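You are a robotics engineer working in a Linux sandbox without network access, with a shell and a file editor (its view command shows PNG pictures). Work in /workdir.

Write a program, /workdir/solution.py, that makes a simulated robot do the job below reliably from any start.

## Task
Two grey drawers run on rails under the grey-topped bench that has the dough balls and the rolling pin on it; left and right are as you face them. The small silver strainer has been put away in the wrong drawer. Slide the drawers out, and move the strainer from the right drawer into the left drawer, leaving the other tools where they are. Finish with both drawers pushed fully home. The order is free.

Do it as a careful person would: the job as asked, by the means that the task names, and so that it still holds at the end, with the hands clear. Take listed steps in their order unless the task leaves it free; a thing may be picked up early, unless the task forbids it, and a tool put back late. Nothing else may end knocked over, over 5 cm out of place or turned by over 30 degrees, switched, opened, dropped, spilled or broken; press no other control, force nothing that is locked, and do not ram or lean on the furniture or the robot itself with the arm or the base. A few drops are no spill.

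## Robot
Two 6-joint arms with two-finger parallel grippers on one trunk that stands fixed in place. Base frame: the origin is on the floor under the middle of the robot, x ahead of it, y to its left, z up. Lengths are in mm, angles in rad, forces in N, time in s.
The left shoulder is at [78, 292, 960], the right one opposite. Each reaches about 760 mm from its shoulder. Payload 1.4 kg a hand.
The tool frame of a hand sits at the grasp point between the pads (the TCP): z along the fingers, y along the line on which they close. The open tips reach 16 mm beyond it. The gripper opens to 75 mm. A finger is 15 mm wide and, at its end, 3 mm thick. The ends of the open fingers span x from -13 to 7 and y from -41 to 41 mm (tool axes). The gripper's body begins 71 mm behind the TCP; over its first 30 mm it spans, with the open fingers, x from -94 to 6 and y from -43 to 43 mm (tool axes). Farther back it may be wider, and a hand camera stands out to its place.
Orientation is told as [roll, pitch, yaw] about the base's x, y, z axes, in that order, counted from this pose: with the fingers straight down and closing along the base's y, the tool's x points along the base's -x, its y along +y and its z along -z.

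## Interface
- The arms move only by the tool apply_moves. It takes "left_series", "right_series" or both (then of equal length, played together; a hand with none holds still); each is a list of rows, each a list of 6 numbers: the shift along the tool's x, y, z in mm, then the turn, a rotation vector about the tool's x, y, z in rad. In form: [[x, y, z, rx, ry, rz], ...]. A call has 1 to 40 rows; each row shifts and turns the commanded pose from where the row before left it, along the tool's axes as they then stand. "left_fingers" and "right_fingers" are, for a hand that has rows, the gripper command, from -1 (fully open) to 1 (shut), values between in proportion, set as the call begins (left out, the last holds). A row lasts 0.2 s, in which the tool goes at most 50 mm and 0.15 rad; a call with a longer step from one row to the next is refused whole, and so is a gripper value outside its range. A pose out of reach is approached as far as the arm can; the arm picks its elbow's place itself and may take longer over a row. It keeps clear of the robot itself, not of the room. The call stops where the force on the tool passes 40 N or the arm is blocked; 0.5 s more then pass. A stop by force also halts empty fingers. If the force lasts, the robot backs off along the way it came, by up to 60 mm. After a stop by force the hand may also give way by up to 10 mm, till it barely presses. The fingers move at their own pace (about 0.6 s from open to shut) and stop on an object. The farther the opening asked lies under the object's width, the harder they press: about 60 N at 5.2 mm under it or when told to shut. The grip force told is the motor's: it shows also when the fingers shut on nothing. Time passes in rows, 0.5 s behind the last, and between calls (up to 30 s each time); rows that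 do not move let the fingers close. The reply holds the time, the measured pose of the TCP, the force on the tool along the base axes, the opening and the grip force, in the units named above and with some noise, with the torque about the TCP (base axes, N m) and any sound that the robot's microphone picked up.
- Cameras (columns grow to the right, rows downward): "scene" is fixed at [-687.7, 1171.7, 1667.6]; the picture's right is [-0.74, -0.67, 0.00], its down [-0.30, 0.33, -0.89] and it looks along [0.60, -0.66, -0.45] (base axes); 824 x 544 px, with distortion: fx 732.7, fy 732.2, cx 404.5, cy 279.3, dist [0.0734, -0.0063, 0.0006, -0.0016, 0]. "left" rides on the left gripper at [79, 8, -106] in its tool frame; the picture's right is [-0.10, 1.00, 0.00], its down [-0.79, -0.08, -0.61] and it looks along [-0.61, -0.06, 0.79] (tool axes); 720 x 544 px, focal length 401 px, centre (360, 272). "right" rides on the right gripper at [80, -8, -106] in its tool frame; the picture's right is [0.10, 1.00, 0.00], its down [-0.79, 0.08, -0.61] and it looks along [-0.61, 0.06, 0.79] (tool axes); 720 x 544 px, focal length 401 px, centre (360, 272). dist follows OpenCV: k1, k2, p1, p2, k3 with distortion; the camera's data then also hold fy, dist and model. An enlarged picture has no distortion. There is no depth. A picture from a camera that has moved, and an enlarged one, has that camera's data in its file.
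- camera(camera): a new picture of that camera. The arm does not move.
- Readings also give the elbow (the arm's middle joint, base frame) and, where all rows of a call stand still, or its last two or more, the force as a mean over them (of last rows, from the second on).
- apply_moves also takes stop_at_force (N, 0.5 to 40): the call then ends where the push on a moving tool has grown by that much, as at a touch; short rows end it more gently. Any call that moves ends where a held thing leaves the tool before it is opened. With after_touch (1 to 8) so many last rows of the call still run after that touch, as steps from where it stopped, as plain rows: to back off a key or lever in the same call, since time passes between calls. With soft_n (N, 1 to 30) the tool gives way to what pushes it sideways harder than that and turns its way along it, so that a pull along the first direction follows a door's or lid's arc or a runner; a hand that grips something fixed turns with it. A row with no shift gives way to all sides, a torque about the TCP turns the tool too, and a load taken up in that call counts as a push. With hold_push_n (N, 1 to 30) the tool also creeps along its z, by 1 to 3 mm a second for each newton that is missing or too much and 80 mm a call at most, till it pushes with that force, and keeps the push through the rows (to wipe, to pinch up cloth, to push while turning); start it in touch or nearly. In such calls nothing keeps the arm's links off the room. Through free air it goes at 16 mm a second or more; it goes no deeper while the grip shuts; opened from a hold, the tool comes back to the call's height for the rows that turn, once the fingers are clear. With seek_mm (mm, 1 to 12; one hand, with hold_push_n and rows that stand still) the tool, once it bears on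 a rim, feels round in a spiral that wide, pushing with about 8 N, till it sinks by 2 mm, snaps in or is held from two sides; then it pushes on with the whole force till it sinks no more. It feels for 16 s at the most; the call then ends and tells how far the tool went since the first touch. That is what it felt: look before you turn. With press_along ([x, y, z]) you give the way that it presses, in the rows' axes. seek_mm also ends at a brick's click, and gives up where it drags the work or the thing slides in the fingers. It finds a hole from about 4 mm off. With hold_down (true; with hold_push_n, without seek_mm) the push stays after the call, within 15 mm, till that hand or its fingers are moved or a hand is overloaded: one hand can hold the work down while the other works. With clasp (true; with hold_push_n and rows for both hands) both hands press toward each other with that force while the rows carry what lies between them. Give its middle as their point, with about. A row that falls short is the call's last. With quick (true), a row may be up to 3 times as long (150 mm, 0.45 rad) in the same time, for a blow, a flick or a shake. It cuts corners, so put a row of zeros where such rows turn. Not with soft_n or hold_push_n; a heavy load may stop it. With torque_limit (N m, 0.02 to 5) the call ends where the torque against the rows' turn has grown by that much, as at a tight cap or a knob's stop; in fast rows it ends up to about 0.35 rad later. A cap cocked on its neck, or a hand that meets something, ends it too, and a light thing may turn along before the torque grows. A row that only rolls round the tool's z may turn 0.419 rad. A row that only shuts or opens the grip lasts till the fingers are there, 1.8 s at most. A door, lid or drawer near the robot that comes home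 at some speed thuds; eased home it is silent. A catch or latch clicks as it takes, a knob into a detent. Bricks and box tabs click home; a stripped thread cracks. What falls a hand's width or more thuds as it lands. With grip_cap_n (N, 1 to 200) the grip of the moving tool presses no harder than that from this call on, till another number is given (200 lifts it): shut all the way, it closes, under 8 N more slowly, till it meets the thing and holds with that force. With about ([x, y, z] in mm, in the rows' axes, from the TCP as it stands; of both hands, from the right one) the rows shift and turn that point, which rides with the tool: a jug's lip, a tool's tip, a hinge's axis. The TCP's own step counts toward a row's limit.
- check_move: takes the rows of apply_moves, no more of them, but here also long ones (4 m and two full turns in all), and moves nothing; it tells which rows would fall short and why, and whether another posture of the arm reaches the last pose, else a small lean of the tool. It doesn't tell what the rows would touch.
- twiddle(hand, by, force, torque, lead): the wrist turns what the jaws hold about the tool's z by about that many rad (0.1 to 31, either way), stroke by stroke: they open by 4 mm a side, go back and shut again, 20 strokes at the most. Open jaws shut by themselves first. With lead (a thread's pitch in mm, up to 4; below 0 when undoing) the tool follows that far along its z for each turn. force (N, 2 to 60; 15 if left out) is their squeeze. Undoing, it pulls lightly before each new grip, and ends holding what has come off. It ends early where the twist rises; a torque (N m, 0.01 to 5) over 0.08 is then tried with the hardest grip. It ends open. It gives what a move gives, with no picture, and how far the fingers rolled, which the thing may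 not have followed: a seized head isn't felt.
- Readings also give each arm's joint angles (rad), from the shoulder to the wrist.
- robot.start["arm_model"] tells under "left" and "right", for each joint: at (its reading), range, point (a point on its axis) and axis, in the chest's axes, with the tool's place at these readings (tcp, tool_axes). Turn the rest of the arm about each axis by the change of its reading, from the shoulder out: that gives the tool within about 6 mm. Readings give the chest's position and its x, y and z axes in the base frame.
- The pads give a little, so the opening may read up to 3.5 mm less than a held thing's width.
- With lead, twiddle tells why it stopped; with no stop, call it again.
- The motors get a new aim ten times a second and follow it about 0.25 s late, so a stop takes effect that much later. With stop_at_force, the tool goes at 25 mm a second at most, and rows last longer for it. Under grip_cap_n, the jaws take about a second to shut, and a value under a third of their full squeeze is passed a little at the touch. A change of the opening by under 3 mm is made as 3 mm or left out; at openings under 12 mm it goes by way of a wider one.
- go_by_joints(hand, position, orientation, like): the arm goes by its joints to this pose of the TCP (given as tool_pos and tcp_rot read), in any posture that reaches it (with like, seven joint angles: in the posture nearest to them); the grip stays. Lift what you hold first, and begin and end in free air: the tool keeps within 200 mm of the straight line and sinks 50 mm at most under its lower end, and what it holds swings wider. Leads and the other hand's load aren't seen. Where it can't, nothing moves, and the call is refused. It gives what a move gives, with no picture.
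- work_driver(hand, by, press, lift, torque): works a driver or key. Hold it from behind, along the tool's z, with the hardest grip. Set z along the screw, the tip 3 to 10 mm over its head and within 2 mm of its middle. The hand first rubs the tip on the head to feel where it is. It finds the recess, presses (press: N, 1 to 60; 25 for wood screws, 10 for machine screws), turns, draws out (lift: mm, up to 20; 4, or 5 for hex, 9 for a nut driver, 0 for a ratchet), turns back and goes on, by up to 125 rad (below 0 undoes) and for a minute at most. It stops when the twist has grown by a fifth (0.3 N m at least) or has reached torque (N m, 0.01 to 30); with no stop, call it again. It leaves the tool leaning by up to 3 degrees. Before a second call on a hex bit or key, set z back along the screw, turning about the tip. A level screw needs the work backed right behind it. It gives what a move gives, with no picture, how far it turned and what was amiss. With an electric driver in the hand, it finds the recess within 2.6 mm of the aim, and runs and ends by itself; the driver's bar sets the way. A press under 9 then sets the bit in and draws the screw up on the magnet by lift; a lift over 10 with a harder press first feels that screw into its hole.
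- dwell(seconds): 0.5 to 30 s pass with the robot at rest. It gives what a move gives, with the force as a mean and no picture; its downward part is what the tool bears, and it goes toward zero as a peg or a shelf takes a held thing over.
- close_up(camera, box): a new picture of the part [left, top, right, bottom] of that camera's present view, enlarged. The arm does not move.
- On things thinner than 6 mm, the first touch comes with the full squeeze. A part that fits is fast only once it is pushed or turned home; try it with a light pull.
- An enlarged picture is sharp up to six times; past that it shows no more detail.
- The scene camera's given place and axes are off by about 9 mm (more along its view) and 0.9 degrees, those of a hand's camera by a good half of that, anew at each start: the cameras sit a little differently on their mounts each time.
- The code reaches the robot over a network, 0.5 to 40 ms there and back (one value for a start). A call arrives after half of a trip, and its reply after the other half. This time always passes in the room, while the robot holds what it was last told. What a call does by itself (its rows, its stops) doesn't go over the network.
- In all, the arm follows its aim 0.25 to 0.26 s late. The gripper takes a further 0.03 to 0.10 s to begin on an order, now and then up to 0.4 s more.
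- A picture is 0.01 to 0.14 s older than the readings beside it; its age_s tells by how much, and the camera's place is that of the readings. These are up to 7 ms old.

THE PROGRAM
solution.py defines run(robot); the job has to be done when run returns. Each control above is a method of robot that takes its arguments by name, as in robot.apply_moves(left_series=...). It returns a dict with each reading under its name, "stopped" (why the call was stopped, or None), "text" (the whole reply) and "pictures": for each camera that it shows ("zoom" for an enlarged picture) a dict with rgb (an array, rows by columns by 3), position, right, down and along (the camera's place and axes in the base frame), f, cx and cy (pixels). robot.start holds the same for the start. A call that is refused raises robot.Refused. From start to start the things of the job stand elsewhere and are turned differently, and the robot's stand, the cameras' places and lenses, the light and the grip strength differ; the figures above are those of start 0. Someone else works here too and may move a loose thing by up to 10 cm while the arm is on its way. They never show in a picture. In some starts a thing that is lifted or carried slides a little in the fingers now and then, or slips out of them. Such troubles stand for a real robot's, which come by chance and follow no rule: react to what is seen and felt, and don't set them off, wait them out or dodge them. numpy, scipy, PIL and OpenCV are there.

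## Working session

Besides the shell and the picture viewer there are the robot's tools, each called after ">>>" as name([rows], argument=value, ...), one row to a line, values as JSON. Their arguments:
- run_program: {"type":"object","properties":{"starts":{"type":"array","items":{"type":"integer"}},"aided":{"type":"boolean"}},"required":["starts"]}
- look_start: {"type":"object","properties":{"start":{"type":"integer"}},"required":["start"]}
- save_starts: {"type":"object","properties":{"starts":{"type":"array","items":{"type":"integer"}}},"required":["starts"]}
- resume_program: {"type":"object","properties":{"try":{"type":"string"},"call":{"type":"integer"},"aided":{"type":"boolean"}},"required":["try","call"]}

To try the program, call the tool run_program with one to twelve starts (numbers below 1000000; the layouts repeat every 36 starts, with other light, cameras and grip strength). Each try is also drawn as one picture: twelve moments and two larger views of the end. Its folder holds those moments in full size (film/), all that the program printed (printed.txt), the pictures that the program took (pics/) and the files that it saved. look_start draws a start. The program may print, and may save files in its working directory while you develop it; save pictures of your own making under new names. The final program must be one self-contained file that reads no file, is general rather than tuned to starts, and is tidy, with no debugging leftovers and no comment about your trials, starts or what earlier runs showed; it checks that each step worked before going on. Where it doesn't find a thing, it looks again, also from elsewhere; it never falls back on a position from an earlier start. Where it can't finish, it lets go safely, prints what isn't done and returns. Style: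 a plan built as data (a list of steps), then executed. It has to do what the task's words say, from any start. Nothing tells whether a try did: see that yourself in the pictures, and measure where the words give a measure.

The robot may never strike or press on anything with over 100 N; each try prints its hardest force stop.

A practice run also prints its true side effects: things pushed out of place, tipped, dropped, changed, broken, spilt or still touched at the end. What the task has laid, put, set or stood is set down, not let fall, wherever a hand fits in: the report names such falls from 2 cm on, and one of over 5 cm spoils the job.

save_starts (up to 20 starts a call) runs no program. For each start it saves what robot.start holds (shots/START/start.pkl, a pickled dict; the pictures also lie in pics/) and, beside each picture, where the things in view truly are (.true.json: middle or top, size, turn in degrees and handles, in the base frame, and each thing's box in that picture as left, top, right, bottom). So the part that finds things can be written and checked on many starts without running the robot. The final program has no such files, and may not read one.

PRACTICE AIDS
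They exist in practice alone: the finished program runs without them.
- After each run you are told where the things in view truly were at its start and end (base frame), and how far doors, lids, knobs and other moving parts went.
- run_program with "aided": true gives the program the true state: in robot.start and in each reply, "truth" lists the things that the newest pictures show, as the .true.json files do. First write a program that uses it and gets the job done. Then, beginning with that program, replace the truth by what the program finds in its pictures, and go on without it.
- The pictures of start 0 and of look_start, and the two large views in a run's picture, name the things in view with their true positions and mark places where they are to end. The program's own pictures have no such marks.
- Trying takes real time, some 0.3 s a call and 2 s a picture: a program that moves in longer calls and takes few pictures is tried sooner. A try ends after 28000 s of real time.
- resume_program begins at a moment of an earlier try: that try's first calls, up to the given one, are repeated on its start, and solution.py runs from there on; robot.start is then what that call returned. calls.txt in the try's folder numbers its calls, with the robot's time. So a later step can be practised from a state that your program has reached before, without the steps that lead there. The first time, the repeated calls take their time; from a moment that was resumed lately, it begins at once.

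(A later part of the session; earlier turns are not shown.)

View /workdir/pics/sheet0.png

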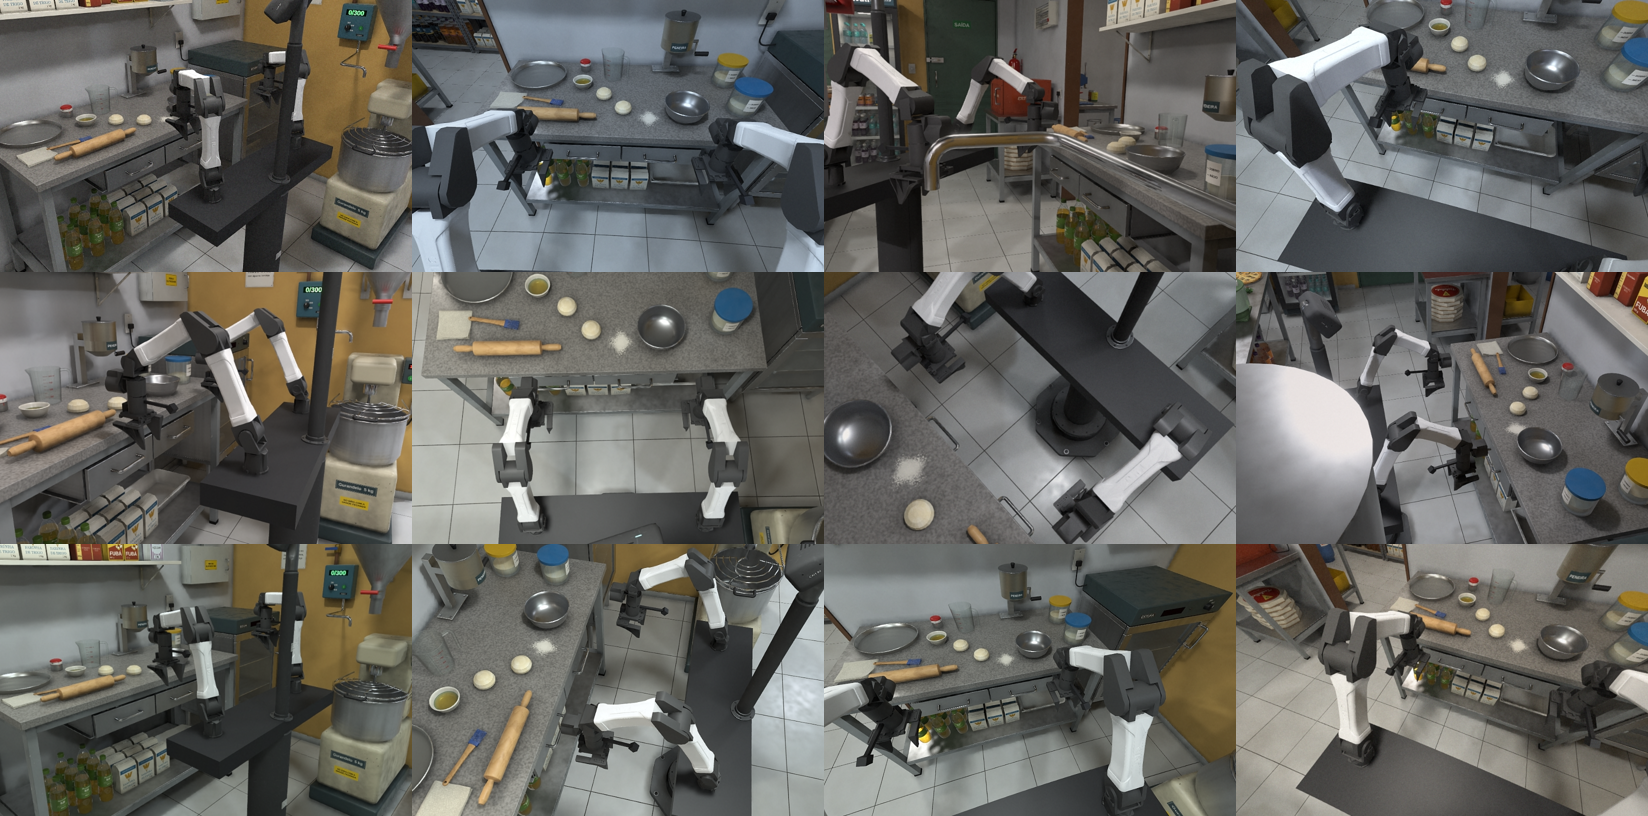

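View /workdir/pics/sheet1.png

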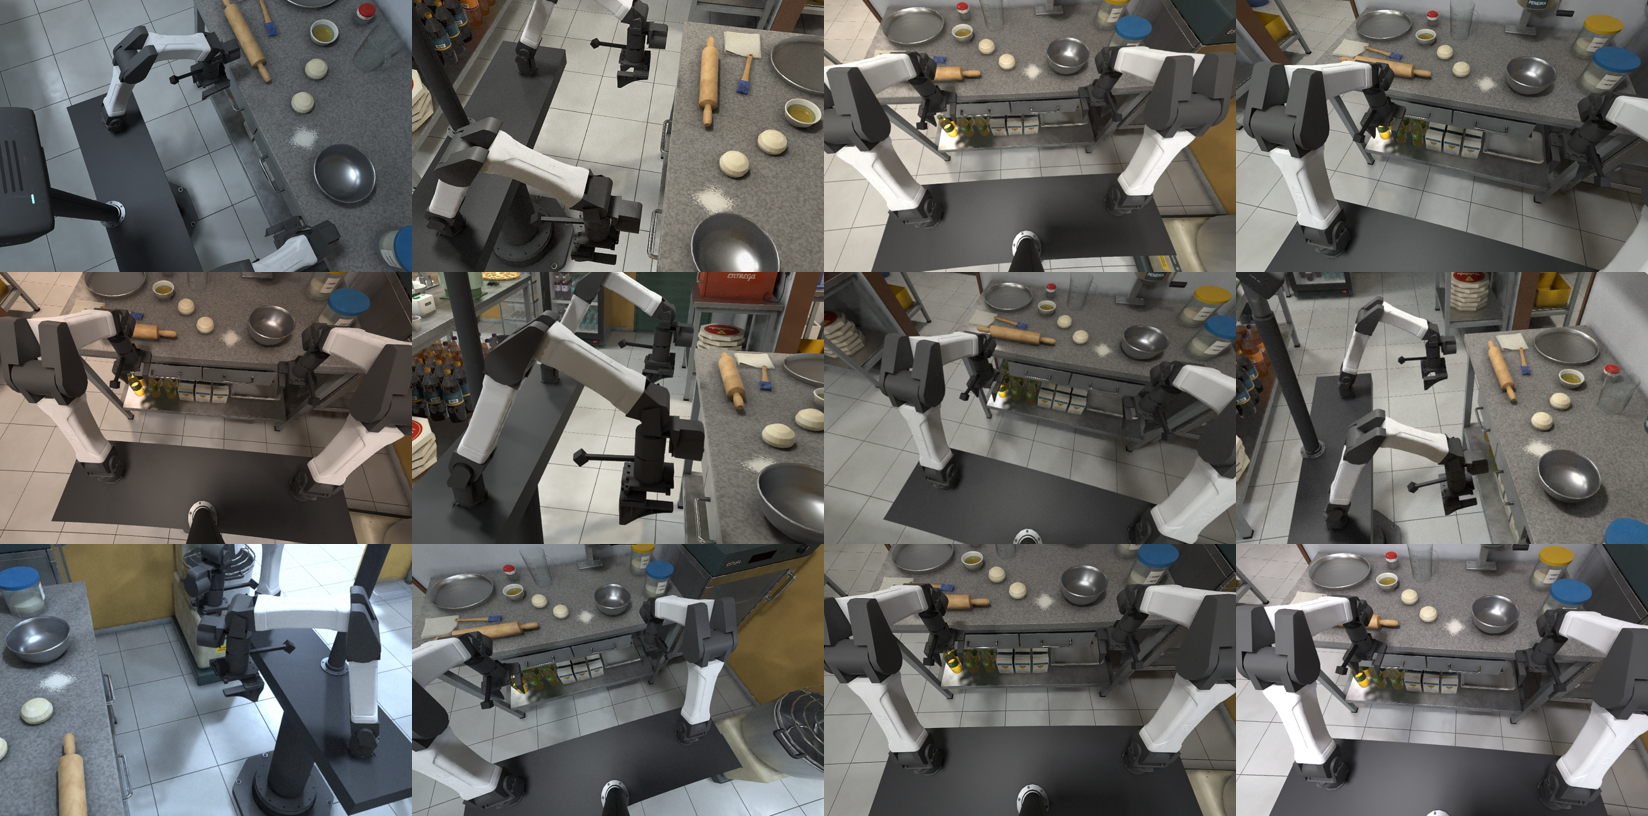

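View /workdir/pics/sheet2.png

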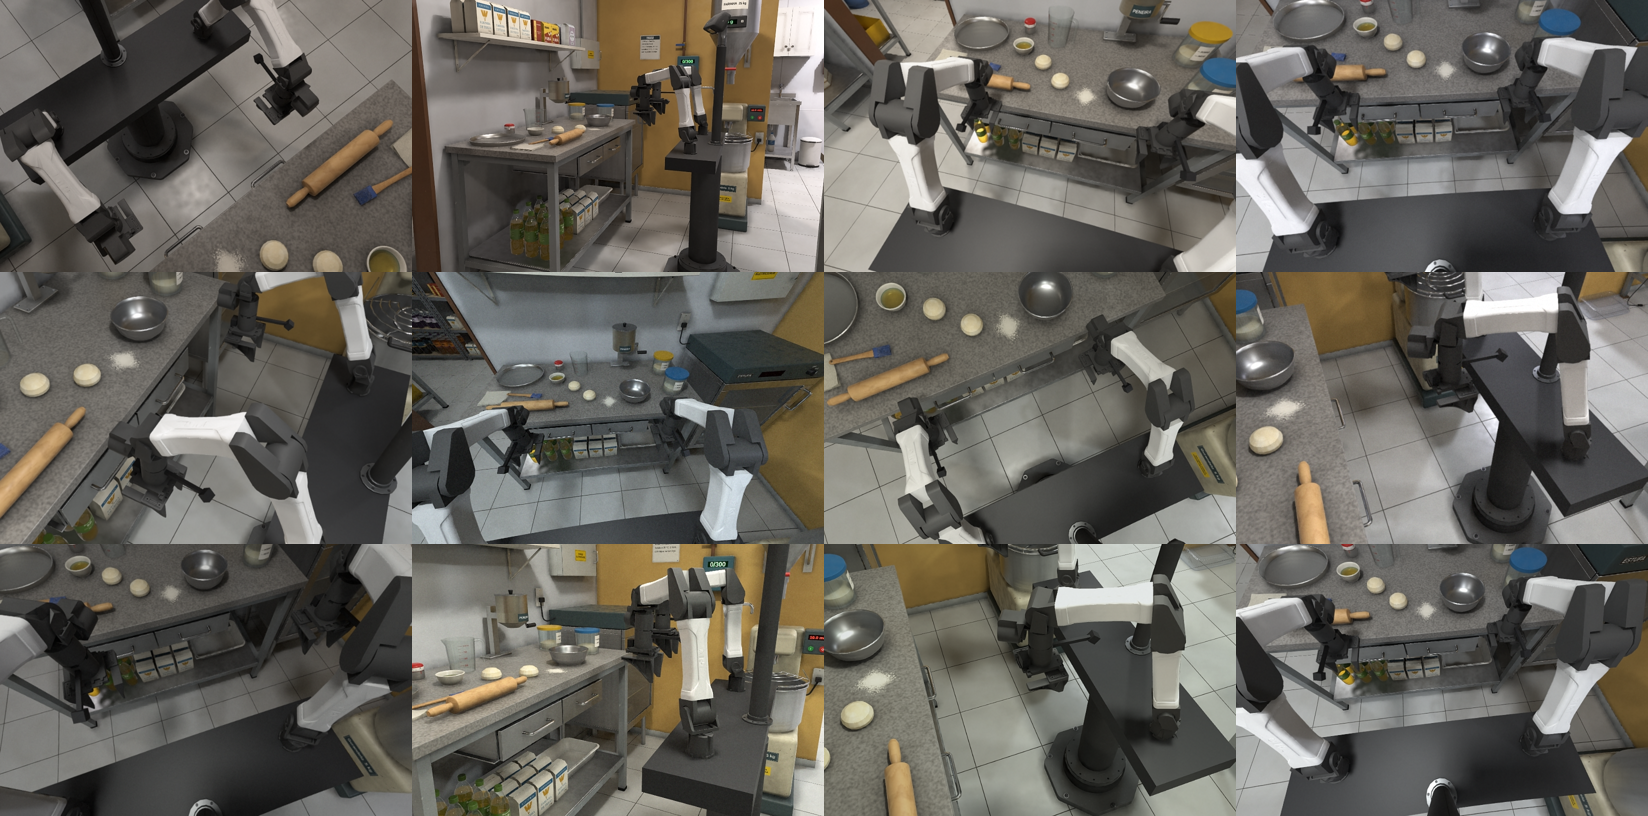

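```bash
cd /workdir; python3 -c "
from PIL import Image
W=Image.new('RGB',(1600,800))
W.paste(Image.open('shots/17/pics/000_scene.png').crop((280,200,640,544)).resize((800,764),Image.LANCZOS),(0,0))
W.paste(Image.open('shots/4/pics/000_scene.png').crop((180,100,440,360)).resize((800,800),Image.LANCZOS),(800,0))
W.save('pics/grip.png')
W=Image.new('RGB',(4*400,3*302))
for i,s in enumerate([1,2,4,5,20,33]):
  for j,c in enumerate(['left','right']):
    k=2*i+j
    W.paste(Image.open(f'shots/{s}/pics/000_{c}.png').rotate(180).resize((400,302),Image.LANCZOS),((k%4)*400,(k//4)*302))
W.save('pics/hands.png')
"
```

```text
(no output)
```

View /workdir/pics/grip.png

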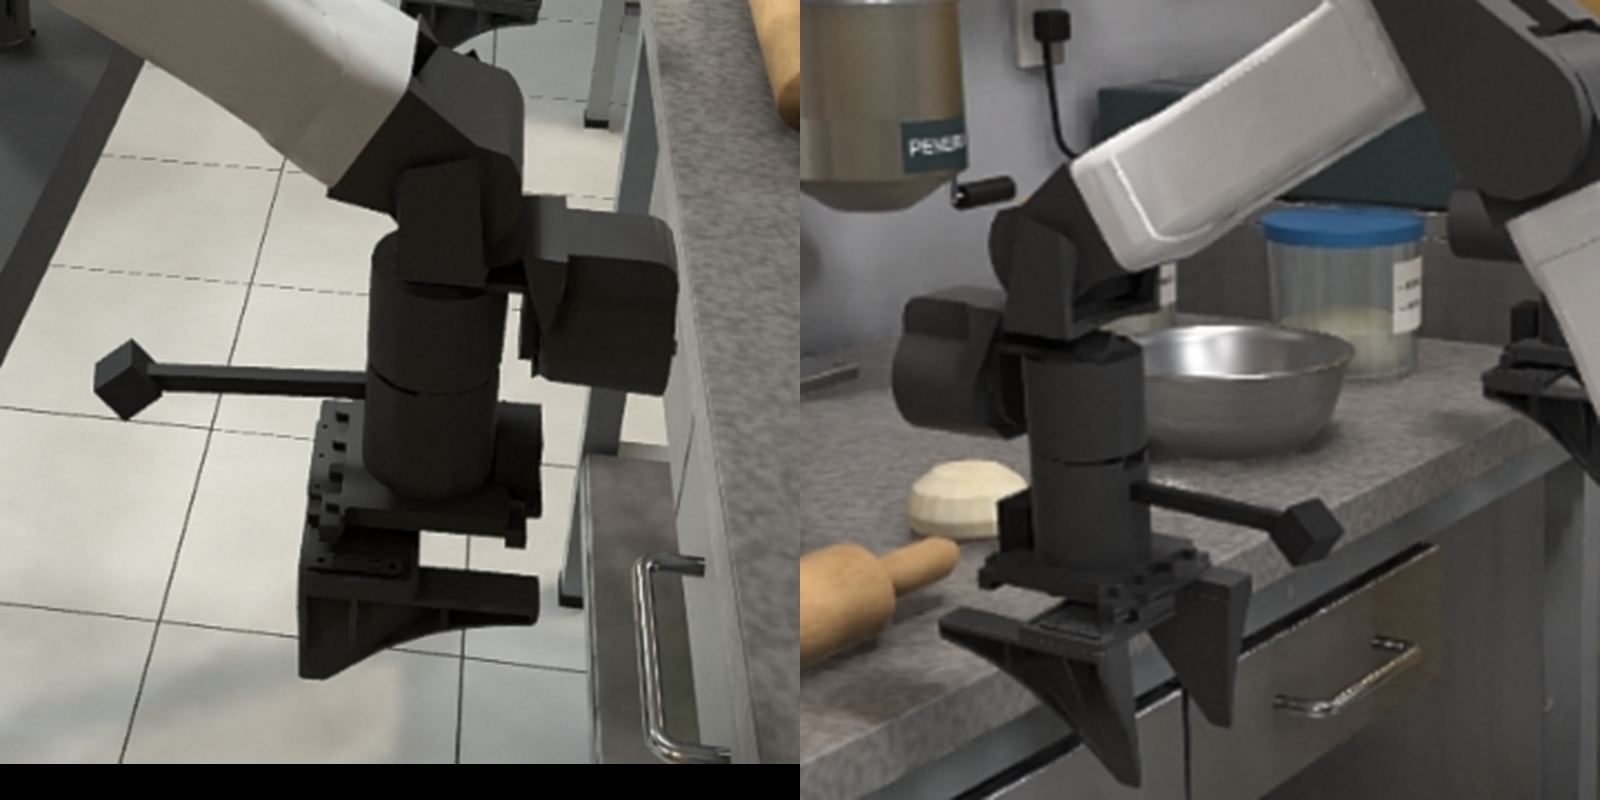

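View /workdir/pics/hands.png

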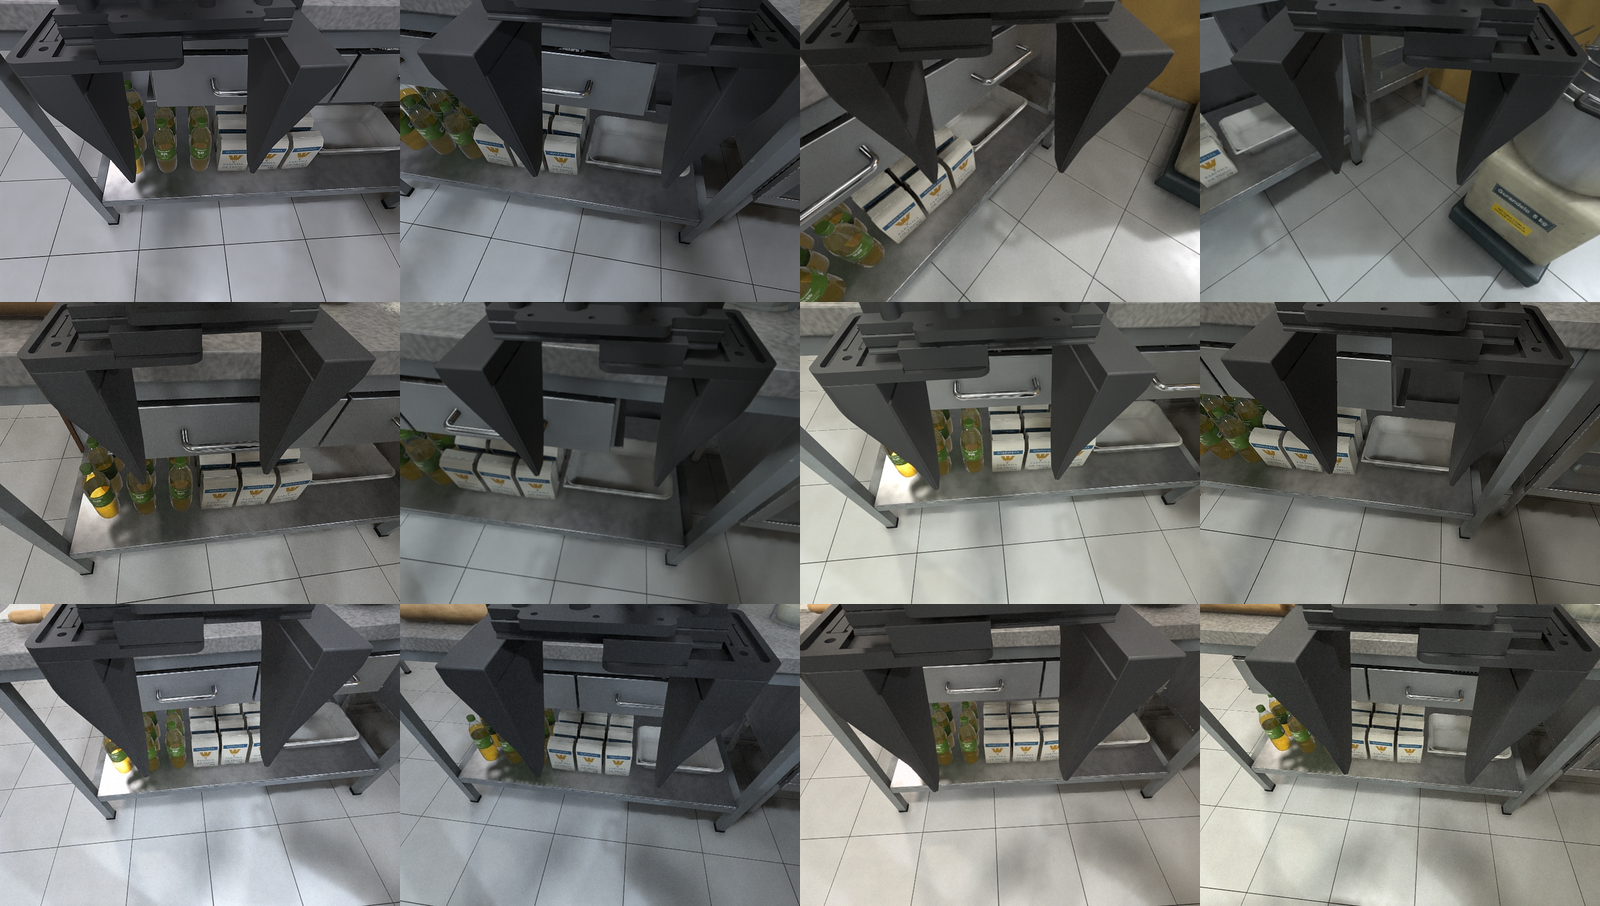

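```bash
mkdir -p /workdir/dev && cd /workdir/dev && cat > kin.py <<'EOF'
import numpy as np
from scipy.spatial.transform import Rotation as Rot
R0=np.diag([-1.,1,-1])
def rv(v): return Rot.from_rotvec(v).as_matrix()
def logm(R): return Rot.from_matrix(R).as_rotvec()
def pose(R,p):
    T=np.eye(4);T[:3,:3]=R;T[:3,3]=p;return T
def Rx(a): return rv([a,0,0])
def Ry(a): return rv([0,a,0])
def Rz(a): return rv([0,0,a])
def tool_pose(r,h): return pose(Rot.from_euler('xyz',r[h+'_tcp_rot']).as_matrix()@R0,r[h+'_tool_pos'])
class Kin:
    def __init__(s,start,h):
        m=start['arm_model'][h]; k=[0,1,3,4,5,6]
        s.at=np.array(m['at'])[k]; s.rng=np.array(m['range'])[k]
        s.pt=np.array(m['point'])[k]+start['chest position']; s.ax=np.array(m['axis'])[k]
        s.ax/=np.linalg.norm(s.ax,axis=1)[:,None]
        s.T0=pose(Rot.from_matrix(np.array(m['tool_axes']).T).as_matrix(),np.array(m['tcp'])+start['chest position'])
    def fk(s,q,full=False):
        T=np.eye(4);P=[];A=[]
        for i in range(6):
            P.append(T[:3,:3]@s.pt[i]+T[:3,3]);A.append(T[:3,:3]@s.ax[i])
            R=rv(s.ax[i]*(q[i]-s.at[i])); T=T@pose(R,s.pt[i]-R@s.pt[i])
        T=T@s.T0
        return (T,np.array(P),np.array(A)) if full else T
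    def ik(s,G,q=None):
        q=np.array([0,.6,1.5,1.0,1.57,0]) if q is None else np.array(q,float)
        for it in range(80):
            T,P,A=s.fk(q,True)
            e=np.r_[G[:3,3]-T[:3,3],200*logm(G[:3,:3]@T[:3,:3].T)]
            if np.linalg.norm(e)<.1: break
            J=np.vstack([np.cross(A,T[:3,3]-P).T,200*A.T])
            dq=np.linalg.solve(J.T@J+100*np.eye(6),J.T@e)
            q=np.clip(q+dq/max(1,np.abs(dq).max()/.3),s.rng[:,0],s.rng[:,1])
        return q,np.linalg.norm(e)
EOF
cat > t1.py <<'EOF'
from kin import *
import pickle
np.set_printoptions(suppress=True,precision=2,linewidth=200)
d=pickle.load(open('../shots/1/start.pkl','rb'))
d0=pickle.load(open('../shots/0/start.pkl','rb'))
K={h:Kin(d,h) for h in('left','right')}
for h in K:
    q=np.array(d0[h+'_joint angles'])[[0,1,3,4,5,6]]
    print(K[h].fk(q)-tool_pose(d0,h))
for tilt in (45,30,15,0):
  print('tilt',tilt)
  for (x,y) in [(672,-230),(622,-80),(522,-80),(352,-230),(302,-80),(202,-80),(202,-130),(202,-280)]:
    G=pose(Ry(-np.radians(tilt))@Rz(np.pi/2)@R0,[x,y,749])
    q,e=K['right'].ik(G); print((x,y),q,round(e,1))
EOF
python3 t1.py
```

```text
[[-0.    0.    0.    0.18]
 [ 0.   -0.   -0.    0.29]
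 [-0.   -0.   -0.   -0.25]
 [ 0.    0.    0.    0.  ]]
[[-0.   -0.   -0.    0.14]
 [-0.    0.    0.   -0.09]
 [ 0.    0.   -0.   -0.37]
 [ 0.    0.    0.    0.  ]]
tilt 45
(672, -230) [ 0.23  1.12  1.36 -0.11  1.73 -1.41] 0.1
(622, -80) [ 0.54  1.16  1.26  0.01  1.94 -1.17] 0.0
(522, -80) [ 0.65  0.92  1.79 -0.23  2.02 -1.07] 0.0
(352, -230) [ 0.58  0.62  2.81 -0.98  1.97 -1.14] 0.0
(302, -80) [ 1.13  0.64  2.4  -0.3   2.26 -0.59] 0.0
(202, -80) [ 1.48  0.61  2.42  0.02  2.35 -0.13] 0.0
(202, -130) [ 1.46  0.54  2.64 -0.15  2.35 -0.16] 0.1
(202, -280) [ 1.21  0.96  3.05 -1.44  2.29 -0.49] 95.8
tilt 30
(672, -230) [ 0.21  1.23  0.94  0.45  1.68 -1.39] 0.1
(622, -80) [ 0.5   1.28  0.84  0.56  1.81 -1.13] 0.0
(522, -80) [ 0.61  0.94  1.55  0.22  1.86 -1.03] 0.0
(352, -230) [ 0.5   0.43  2.65 -0.41  1.81 -1.13] 0.0
(302, -80) [ 1.03  0.57  2.29 -0.01  2.01 -0.61] 0.0
(202, -80) [ 1.35  0.5   2.41  0.1   2.08 -0.25] 0.0
(202, -130) [ 1.3   0.4   2.63 -0.04  2.07 -0.31] 0.0
(202, -280) [ 0.83  0.13  3.05 -0.6   1.95 -0.82] 91.9
tilt 15
(672, -230) [ 0.2   1.43  0.45  0.96  1.62 -1.39] 19.5
(622, -80) [ 0.47  1.47  0.36  1.03  1.69 -1.12] 23.1
(522, -80) [ 0.56  1.06  1.19  0.67  1.71 -1.02] 0.0
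(352, -230) [ 0.43  0.43  2.43  0.04  1.68 -1.15] 0.1
(302, -80) [ 0.92  0.57  2.14  0.26  1.78 -0.66] 0.1
(202, -80) [ 1.21  0.47  2.34  0.24  1.82 -0.37] 0.0
(202, -130) [ 1.14  0.36  2.55  0.12  1.81 -0.45] 0.0
(202, -280) [ 0.57  0.04  3.05 -0.17  1.71 -1.01] 0.7
tilt 0
(672, -230) [ 0.18  1.47  0.33  1.22  1.57 -1.41] 65.2
(622, -80) [ 0.44  1.47  0.33  1.22  1.57 -1.15] 64.0
(522, -80) [ 0.52  1.4   0.47  1.27  1.57 -1.05] 0.1
(352, -230) [ 0.37  0.54  2.17  0.43  1.57 -1.2 ] 0.0
(302, -80) [ 0.83  0.66  1.95  0.54  1.57 -0.74] 0.0
(202, -80) [ 1.08  0.51  2.23  0.41  1.57 -0.49] 0.1
(202, -130) [ 0.98  0.4   2.42  0.32  1.57 -0.59] 0.0
(202, -280) [ 0.42  0.14  2.84  0.16  1.57 -1.15] 0.1
```

```bash
cd /workdir/dev && cat > explore_lib.py <<'EOF'
import pickle
np.set_printoptions(suppress=True,precision=1,linewidth=200)
class Bot:
    def __init__(s,robot):
        s.r=robot; s.last=robot.start; s.n=0
    def T(s,h): return tool_pose(s.last,h)
    def rows(s,A,poses):
        out=[]
        for B in poses:
            out.append([float(v) for v in np.r_[A[:3,:3].T@(B[:3,3]-A[:3,3]),logm(A[:3,:3].T@B[:3,:3])]]); A=B
        return out
    def line(s,A,B,mm=30,rad=.1):
        w=logm(A[:3,:3].T@B[:3,:3]); d=B[:3,3]-A[:3,3]
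        n=int(max(1,np.ceil(np.linalg.norm(d)/mm),np.ceil(np.linalg.norm(w)/rad)))
        return [pose(A[:3,:3]@rv(w*k/n),A[:3,3]+d*k/n) for k in range(1,n+1)]
    def move(s,h,G,mm=30,rad=.1,fingers=None,**kw):
        A=s.T(h); rows=s.rows(A,s.line(A,G,mm,rad))
        for i in range(0,len(rows),40):
            a={h+'_series':rows[i:i+40]}
            if fingers is not None: a[h+'_fingers']=fingers
            s.last=s.r.apply_moves(**a,**kw)
            if s.last['stopped']: break
        s.rep(h,G); return s.last
    def rep(s,h,G=None):
        T=s.T(h); l=s.last
        print(h,'t',l['clock'],'pos',T[:3,3],'err',None if G is None else (T[:3,3]-G[:3,3],np.degrees(logm(T[:3,:3]@G[:3,:3].T))),'F',l[h+'_wrist_force'],'open',l[h+'_opening'],l[h+'_grip_force'],'stop',l['stopped'],list(l.get('pictures',{})))
    def grip(s,h,v,**kw):
        s.last=s.r.apply_moves(**{h+'_series':[[0]*6],h+'_fingers':v},**kw); s.rep(h)
    def pic(s,c,tag=''):
        r=s.r.camera(camera=c); s.n+=1
        pickle.dump(r,open(f'shot_{s.n:02d}_{c}_{tag}.pkl','wb')); return r
EOF
cat > e1.py <<'EOF'
def run(robot):
    b=Bot(robot)
    th={t['name']:t for t in robot.start['truth']}
    for h,sg in (('right',1),('left',-1)):
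        H=np.array(th[h+' shaping bench drawer']['handles'][0])
        b.move(h,pose(Ry(-.3)@R0,[H[0]-260,H[1]-sg*60,960]),fingers=-1); print(b.last['text'])
        b.pic(h,'survey')
        R=Ry(-np.radians(40))@Rz(sg*np.pi/2)@R0
        G=pose(R,H-R[:,2]*70)
        b.move(h,G,fingers=0.0); b.move(h,G)
        b.pic(h,'pre')
        G=pose(R,H)
        b.move(h,G,mm=10,stop_at_force=15)
        b.pic(h,'at');b.pic('scene','at')
        b.grip(h,1)
        for k in range(1,5):
            R=Ry(-np.radians(40-k*8))@Rz(sg*np.pi/2)@R0
            b.move(h,pose(R,H-[78*k,0,0]),mm=15)
        print(b.last['text'])
        b.pic(h,'pulled');b.pic('scene','pulled')
        b.grip(h,0.0)
        b.move(h,pose(R,H-[312,0,0]-R[:,2]*90))
        b.move(h,pose(R0,[H[0]-230,H[1]-sg*30,930]),fingers=-1)
        b.pic(h,'top')
        b.move(h,pose(Ry(.3)@R0,[H[0]-200,H[1]-sg*30,930]))
        b.pic(h,'top2')
        b.move(h,pose(Ry(.5)@R0,[H[0]-180,H[1]-sg*30,870]))
        b.pic(h,'top3');b.pic('scene','open')
        b.move(h,pose(R0,[H[0]-230,-sg*330,950]))
EOF
cat kin.py explore_lib.py e1.py > ../solution.py
```

```text
(no output)
```

>>> run_program(starts=[1], aided=true)

```text
start 1: the program ran to its end; ended at 56 s after 50 calls; force stops 1, the hardest at 40 N; side effects: none; picture: runs/004_start1/film.png
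truly, at the start (base frame, mm): right shaping bench drawer middle [790.0, -180.0, 723.0], slid to 0.0 (shut 0.0, open 320.0); left shaping bench drawer middle [790.0, 180.0, 723.0], slid to 0.0 (shut 0.0, open 320.0); tea strainer middle [841.0, -180.0, 720.0], turned -178.0 degrees; rolling pin middle [740.0, 330.0, 908.0], turned -90.0 degrees; flour bowl middle [800.0, -280.0, 915.0], turned -180.0 degrees
truly, at the end (base frame, mm): right shaping bench drawer middle [508.0, -180.0, 723.0], slid to 281.8 (shut 0.0, open 320.0); left shaping bench drawer middle [479.0, 180.0, 723.0], slid to 310.7 (shut 0.0, open 320.0); tea strainer middle [559.0, -179.0, 720.0], turned -178.0 degrees; left shaping bench drawer inside top [561.0, 180.0, 696.0], turned -90.0 degrees; potato masher middle [559.0, -280.0, 726.0], turned -178.0 degrees; wooden spatula middle [561.0, 280.0, 702.0], turned -178.0 degrees; whisk middle [561.0, 180.0, 723.0], turned 179.0 degrees; rolling pin middle [740.0, 330.0, 908.0], turned -90.0 degrees; wooden spoon middle [559.0, -80.0, 704.0], turned -178.0 degrees; flour scoop middle [561.0, 80.0, 717.0], turned 179.0 degrees; flour bowl middle [800.0, -280.0, 915.0], turned -180.0 degrees
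truly, parts that move: right shaping bench drawer slides from 0 (shut) to 320 (open) mm: 0 at the start, 0 to 281.8 on the way, 281.8 at the end; left shaping bench drawer slides from 0 (shut) to 320 (open) mm: 0 at the start, 0 to 310.7 on the way, 310.7 at the end
0.0, -0.5, -0.8] open 38.2 0.1 stop None []
left t 37.4 pos [625.5 176.4 754.3] err (array([ 3.5, -3.6,  5.3]), array([-0.4, -0.9, -0.4])) F [-5.5, 1.7, 2.5] open 38.2 0.0 stop None []
left t 38.4 pos [625.3 176.1 753.2] err None F [-3.7, 0.5, 0.6] open 10.8 57.0 stop None []
left t 40.1 pos [572.8 172.1 753.2] err (array([28.8, -7.9,  4.2]), array([-2. , -6.1, -1.5])) F [14.2, -2.1, -0.6] open 11.2 56.8 stop None []
left t 42.3 pos [468.6 172.4 751. ] err (array([ 2.6, -7.6,  2. ]), array([-1. , -0.2, -0.8])) F [15.6, -4.9, -9.5] open 11.2 56.9 stop None []
left t 44.1 pos [391.2 172.1 749.9] err (array([ 3.2, -7.9,  0.9]), array([-0.6,  0. , -0.6])) F [13.3, -2.4, -10.5] open 11.2 56.9 stop None []
left t 45.9 pos [308.8 172.4 749.6] err (array([-1.2, -7.6,  0.6]), array([-1.7,  0.2, -0.8])) F [9.7, -4.7, -24.1] open 11.2 56.2 stop None []
clock: 45.9
left_tool_pos: [308.8, 172.4, 749.6]
left_tcp_rot: [0.136, -0.03, -1.585]
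left_wrist_force: [9.7, -4.7, -24.1]
left_torque: [0.44, -0.41, -0.14]
left_opening: 11.2
left_grip_force: 56.2
left_joint angles: [0.634, 0.436, 0.0, 2.361, 0.216, 1.625, -0.951]
left_elbow: [165.8, 222.1, 1198.9]
right_tool_pos: [391.1, -329.1, 947.5]
right_tcp_rot: [0.007, 0.019, -0.007]
right_wrist_force: [4.3, -0.2, 1.5]
right_torque: [0.07, 0.02, -0.02]
right_opening: 74.9
right_grip_force: 0.0
right_joint angles: [-0.08, 0.426, 0.0, 1.438, 1.297, 1.566, -0.073]
right_elbow: [189.0, -310.2, 1200.1]
left joints allow a turn about the tool's z of: [1.047, -3.142]
chest position: [0.3, 0.0, 959.9]
chest axes: [[1.0, 0.0, -0.0004], [0.0, 1.0, -0.0001], [0.0004, 0.0001, 1.0]]
head pan, tilt: [0.044, 0.801]
stops so far: 1, the hardest at 40 N
left t 47.3 pos [295.  182.8 765.8] err None F [3.1, -1.3, -5.5] open 37.4 2.0 stop None []
left t 48.4 pos [280.2 191.2 836.7] err (array([-17.3,  11.2,  -1.4]), array([3.2, 4.9, 1. ])) F [1.6, 1.5, -4.0] open 37.4 0.0 stop None []
left t 52.1 pos [393.4 207.6 936. ] err (array([ 1.4, -2.4,  6. ]), array([-0. , -1. , -0.4])) F [-7.2, 1.9, -3.1] open 74.9 0.0 stop None []
left t 53.3 pos [414.2 207.6 931.8] err (array([-7.8, -2.4,  1.8]), array([-0.2, -7.7,  0.2])) F [-5.6, 0.3, -0.7] open 74.9 0.1 stop None []
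left t 54.0 pos [417.3 207.1 928.3] err (array([-24.7,  -2.9,  58.3]), array([ -0.2, -19.1,   0.3])) F [-4.6, 0.9, -1.2] open 74.9 0.0 stop None []
left t 55.6 pos [390.7 330.1 949.1] err (array([-1.3,  0.1, -0.9]), array([-0. ,  2.4,  0.4])) F [7.6, -0.3, 1.1] open 74.9 0.3 stop None []
```

```bash
cd /workdir/runs/004_start1; ls . pics film; cat printed.txt | head -90 | cut -c1-220; head -30 calls.txt | cut -c1-200
```

```text
.:
calls.txt
film
film.png
pics
printed.txt
shot_01_right_survey.pkl
shot_02_right_pre.pkl
shot_03_right_at.pkl
shot_04_scene_at.pkl
shot_05_right_pulled.pkl
shot_06_scene_pulled.pkl
shot_07_right_top.pkl
shot_08_right_top2.pkl
shot_09_right_top3.pkl
shot_10_scene_open.pkl
shot_11_left_survey.pkl
shot_12_left_pre.pkl
shot_13_left_at.pkl
shot_14_scene_at.pkl
shot_15_left_pulled.pkl
shot_16_scene_pulled.pkl
shot_17_left_top.pkl
shot_18_left_top2.pkl
shot_19_left_top3.pkl
shot_20_scene_open.pkl
solution.py

film:
00_0s.png
01_5s.png
02_9s.png
03_18s.png
04_24s.png
05_26s.png
06_33s.png
07_37s.png
08_44s.png
09_52s.png
10_54s.png
11_56s.png

pics:
000_left.json
000_left.png
000_right.json
000_right.png
000_scene.json
000_scene.png
002_right.json
002_right.png
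006_right.json
006_right.png
008_right.json
008_right.png
009_scene.json
009_scene.png
016_right.json
016_right.png
017_scene.json
017_scene.png
022_right.json
022_right.png
024_right.json
024_right.png
026_right.json
026_right.png
027_scene.json
027_scene.png
030_left.json
030_left.png
034_left.json
034_left.png
036_left.json
036_left.png
037_scene.json
037_scene.png
044_left.json
044_left.png
045_scene.json
045_scene.png
050_left.json
050_left.png
052_left.json
052_left.png
054_left.json
054_left.png
055_scene.json
055_scene.png
right t 1.4 pos [ 362.2 -239.7  959.4] err (array([ 0.2,  0.3, -0.6]), array([ 0.2,  0.6, -0.1])) F [4.4, 0.9, 1.0] open 74.9 0.1 stop None []
clock: 1.4
left_tool_pos: [399.1, 300.3, 885.6]
left_tcp_rot: [-0.007, -0.009, -0.002]
left_wrist_force: [0.3, 0.2, 0.2]
left_torque: [0.03, -0.03, 0.04]
left_opening: 74.9
left_grip_force: 0.0
left_joint angles: [-0.003, 0.466, 0.0, 1.625, 1.044, 1.564, -0.005]
left_elbow: [199.0, 300.1, 1195.9]
right_tool_pos: [362.2, -239.7, 959.4]
right_tcp_rot: [0.003, -0.29, -0.002]
right_wrist_force: [4.4, 0.9, 1.0]
right_torque: [0.01, 0.01, 0.02]
right_opening: 74.9
right_grip_force: 0.1
right_joint angles: [0.199, 0.04, 0.0, 1.855, 0.96, 1.623, 0.192]
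right_elbow: [90.0, -293.9, 1223.9]
right joints allow a turn about the tool's z of: [1.92, -2.269]
chest position: [-0.1, -0.1, 959.9]
chest axes: [[1.0, 0.0, 0.0], [0.0, 1.0, 0.0], [0.0, 0.0, 1.0]]
head pan, tilt: [0.044, 0.801]
right t 5.3 pos [ 574.9 -181.9  808.3] err (array([-2.1, -1.9,  5.7]), array([-0.3, -0.2, -0.1])) F [-4.0, -0.7, 3.0] open 38.2 0.0 stop None []
right t 6.0 pos [ 576.7 -180.6  801.1] err (array([-0.3, -0.6, -1.5]), array([-0.3, -0.1, -0.1])) F [-4.1, -1.3, 2.4] open 38.2 0.0 stop None []
right t 9.4 pos [ 623.6 -177.   751. ] err (array([1.6, 3. , 2. ]), array([ 0.2, -0.5,  0.1])) F [-7.6, -3.3, 2.5] open 38.2 0.0 stop None []
right t 10.6 pos [ 622.  -177.2  748.5] err None F [-5.1, -1.1, 2.7] open 11.9 56.5 stop None []
right t 12.5 pos [ 578.3 -174.7  748.8] err (array([34.3,  5.3, -0.2]), array([ 4.9, -7. ,  0.6])) F [16.5, 1.3, -8.5] open 11.9 57.2 stop None []
right t 14.7 pos [ 477.8 -174.8  751.1] err (array([11.8,  5.2,  2.1]), array([ 2.2, -0.8, -1.2])) F [17.1, 1.0, -11.9] open 11.9 56.7 stop None []
right t 16.4 pos [ 388.7 -175.4  752.8] err (array([0.7, 4.6, 3.8]), array([ 1. , -0.3, -1.4])) F [18.3, 2.9, -27.3] open 11.9 57.1 stop None []
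right t 18.0 pos [ 336.5 -174.5  752.1] err (array([26.5,  5.5,  3.1]), array([ 1.3, -3.1, -2.4])) F [-3.6, -1.5, 0.2] open 11.9 56.7 stop stopped in row 6 (right hand): the force on the tool passed its limit at 40 N (th
clock: 18.0
left_tool_pos: [399.1, 300.6, 885.6]
left_tcp_rot: [-0.007, -0.009, -0.002]
left_wrist_force: [-0.8, 0.5, 0.2]
left_torque: [0.0, 0.02, 0.02]
left_opening: 74.9
left_grip_force: 0.0
left_joint angles: [-0.003, 0.466, 0.0, 1.625, 1.044, 1.564, -0.005]
left_elbow: [199.1, 301.0, 1196.0]
right_tool_pos: [336.5, -174.5, 752.1]
right_tcp_rot: [-0.194, -0.023, 1.529]
right_wrist_force: [-3.6, -1.5, 0.2]
right_torque: [0.41, -0.27, -0.13]
right_opening: 11.9
right_grip_force: 56.7
right_joint angles: [0.597, 0.469, 0.0, 2.299, 0.204, 1.667, -0.939]
right_elbow: [175.0, -222.0, 1194.9]
right joints allow a turn about the tool's z of: [3.142, -1.047]
chest position: [-0.1, -0.1, 959.9]
chest axes: [[1.0, 0.0, 0.0], [0.0, 1.0, 0.0], [0.0, 0.0, 1.0]]
head pan, tilt: [0.044, 0.801]
stops so far: 1, the hardest at 40 N
stopped in row 6 (right hand): the force on the tool passed its limit at 40 N (the readings are from after the stop); the commanded pose is now the measured one
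right t 19.4 pos [ 336.5 -174.9  752. ] err None F [-0.4, 0.1, 0.7] open 37.8 0.2 stop None []
right t 20.7 pos [ 295.4 -180.9  836.7] err (array([-2.1, -0.9, -1.4]), array([-1.2,  0.2,  1.3])) F [0.6, 0.0, -3.2] open 37.8 0.1 stop None []
right t 24.4 pos [ 396.2 -210.6  937.2] err (array([ 4.2, -0.6,  7.2]), array([ 0. , -1.1,  0.5])) F [-4.9, -0.4, -1.1] open 74.9 0.0 stop None []
right t 25.6 pos [ 412.2 -209.6  931.6] err (array([-9.8,  0.4,  1.6]), array([ 0.2, -6.6, -0.3])) F [-9.9, -1.9, -1.8] open 74.9 0.0 stop None []
right t 26.4 pos [ 412.1 -210.   926.4] err (array([-29.9,   0. ,  56.4]), array([  0.2, -17. ,  -0.4])) F [-5.2, -2.0, -1.1] open 74.9 0.1 stop None []
right t 28.0 pos [ 391.8 -328.8  947.5] err (array([-0.2,  1.2, -2.5]), array([ 0.4,  1. , -0.3])) F [5.2, 0.5, 1.0] open 74.9 0.1 stop None []
left t 29.3 pos [360.9 239.7 957.8] err (array([-1.1, -0.3, -2.2]), array([-0.1,  0.6, -0. ])) F [6.0, 0.2, 1.3] open 74.9 0.1 stop None []
clock: 29.3
left_tool_pos: [360.9, 239.7, 957.8]
left_tcp_rot: [-0.002, -0.29, 0.0]
left_wrist_force: [6.0, 0.2, 1.3]
left_torque: [0.0, 0.05, -0.02]
left_opening: 74.9
left_grip_force: 0.1
left_joint angles: [0.201, 0.037, 0.0, 1.866, 0.955, 1.627, 0.192]
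left_elbow: [89.0, 294.0, 1224.0]
right_tool_pos: [391.7, -328.9, 947.6]
right_tcp_rot: [0.007, 0.019, -0.007]
right_wrist_force: [4.5, 0.2, 1.0]
right_torque: [0.06, 0.03, -0.04]
right_opening: 74.9
right_grip_force: 0.0
right_joint angles: [-0.08, 0.428, 0.0, 1.436, 1.297, 1.566, -0.073]
right_elbow: [189.0, -310.2, 1200.1]
left joints allow a turn about the tool's z of: [2.269, -1.92]
chest position: [-0.1, -0.1, 959.9]
chest axes: [[1.0, 0.0, 0.0], [0.0, 1.0, 0.0], [0.0, 0.0, 1.0]]
head pan, tilt: [0.044, 0.801]
stops so far: 1, the hardest at 40 N
left t 33.3 pos [575.9 182.3 808.3] err (array([-1.1,  2.3,  5.7]), array([ 0.2, -0.4,  0.5])) F [-6.3, 1.7, 1.2] open 38.2 0.1 stop None []
left t 34.1 pos [577.8 180.8 801.6] err (array([ 0.8,  0.8, -1. ]), array([ 0.1, -0.1, -0.1])) F [0.0, -0.5, -0.8] open 38.2 0.1 stop None []
left t 37.4 pos [625.5 176.4 754.3] err (array([ 3.5, -3.6,  5.3]), array([-0.4, -0.9, -0.4])) F [-5.5, 1.7, 2.5] open 38.2 0.0 stop None []
left t 38.4 pos [625.3 176.1 753.2] err None F [-3.7, 0.5, 0.6] open 10.8 57.0 stop None []
left t 40.1 pos [572.8 172.1 753.2] err (array([28.8, -7.9,  4.2]), array([-2. , -6.1, -1.5])) F [14.2, -2.1, -0.6] open 11.2 56.8 stop None []
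left t 42.3 pos [468.6 172.4 751. ] err (array([ 2.6, -7.6,  2. ]), array([-1. , -0.2, -0.8])) F [15.6, -4.9, -9.5] open 11.2 56.9 stop None []
left t 44.1 pos [391.2 172.1 749.9] err (array([ 3.2, -7.9,  0.9]), array([-0.6,  0. , -0.6])) F [13.3, -2.4, -10.5] open 11.2 56.9 stop None []
left t 45.9 pos [308.8 172.4 749.6] err (array([-1.2, -7.6,  0.6]), array([-1.7,  0.2, -0.8])) F [9.7, -4.7, -24.1] open 11.2 56.2 stop None []
1 1.4 s apply_moves
2 1.4 s camera
3 5.3 s apply_moves
4 6.0 s apply_moves
5 6.1 s camera
6 9.4 s apply_moves
7 9.4 s camera
8 9.5 s camera
9 10.6 s apply_moves
10 12.5 s apply_moves
11 14.7 s apply_moves
12 16.4 s apply_moves
13 18.0 s apply_moves
14 18.0 s camera
15 18.1 s camera
16 19.4 s apply_moves
17 20.7 s apply_moves
18 24.4 s apply_moves
19 24.5 s camera
20 25.6 s apply_moves
21 25.6 s camera
22 26.4 s apply_moves
23 26.4 s camera
24 26.4 s camera
25 28.0 s apply_moves
26 29.3 s apply_moves
27 29.3 s camera
28 33.3 s apply_moves
29 34.1 s apply_moves
30 34.1 s camera
```

View /workdir/runs/004_start1/film.png

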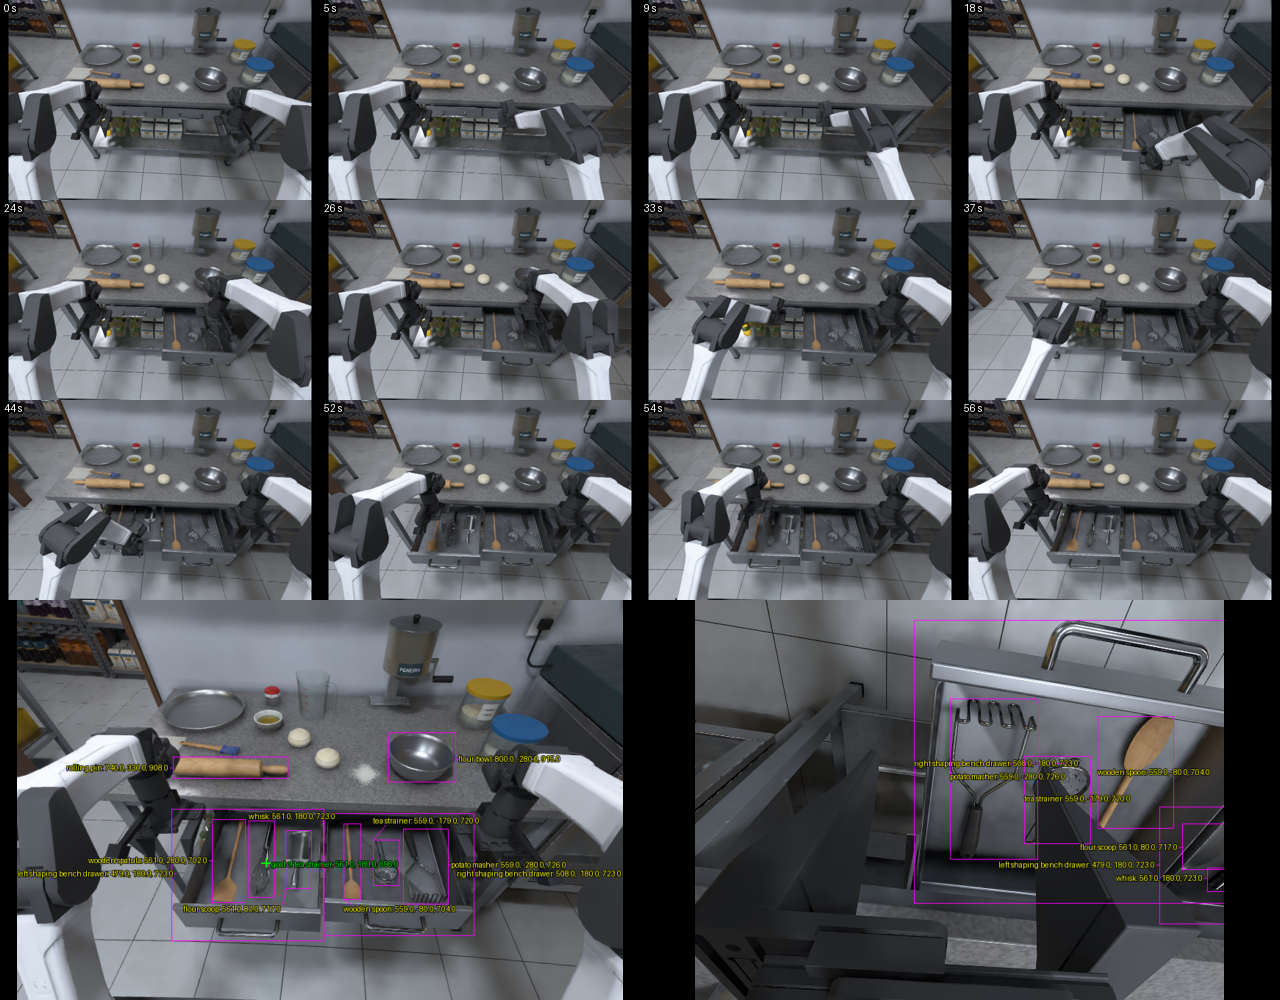

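```bash
cd /workdir; cat > dev/sheet.py <<'EOF'
import sys
from PIL import Image, ImageDraw
def sheet(files,out,cols=3,w=540,rot=True):
    ims=[]
    for f in files:
        im=Image.open(f).convert('RGB') if isinstance(f,str) else Image.fromarray(f)
        if rot and not(isinstance(f,str) and ('scene' in f or 'film' in f)): im=im.rotate(180)
        im=im.resize((w,int(w*im.height/im.width)),Image.LANCZOS)
        if isinstance(f,str): ImageDraw.Draw(im).text((3,3),f[-32:],fill=(255,255,0))
        ims.append(im)
    h=max(i.height for i in ims); rows=-(-len(ims)//cols)
    W=Image.new('RGB',(cols*w,rows*h))
    for k,im in enumerate(ims): W.paste(im,((k%cols)*w,(k//cols)*h))
    W.save(out)
if __name__=='__main__':
    sheet(sys.argv[4:],sys.argv[1],int(sys.argv[2]),int(sys.argv[3]))
EOF
cd runs/004_start1/pics; python3 /workdir/dev/sheet.py /workdir/pics/a.png 3 560 002_right.png 006_right.png 008_right.png 016_right.png 030_left.png 034_left.png;  python3 /workdir/dev/sheet.py /workdir/pics/b.png 2 720 022_right.png 026_right.png 050_left.png 054_left.png
```

```text
(no output)
```

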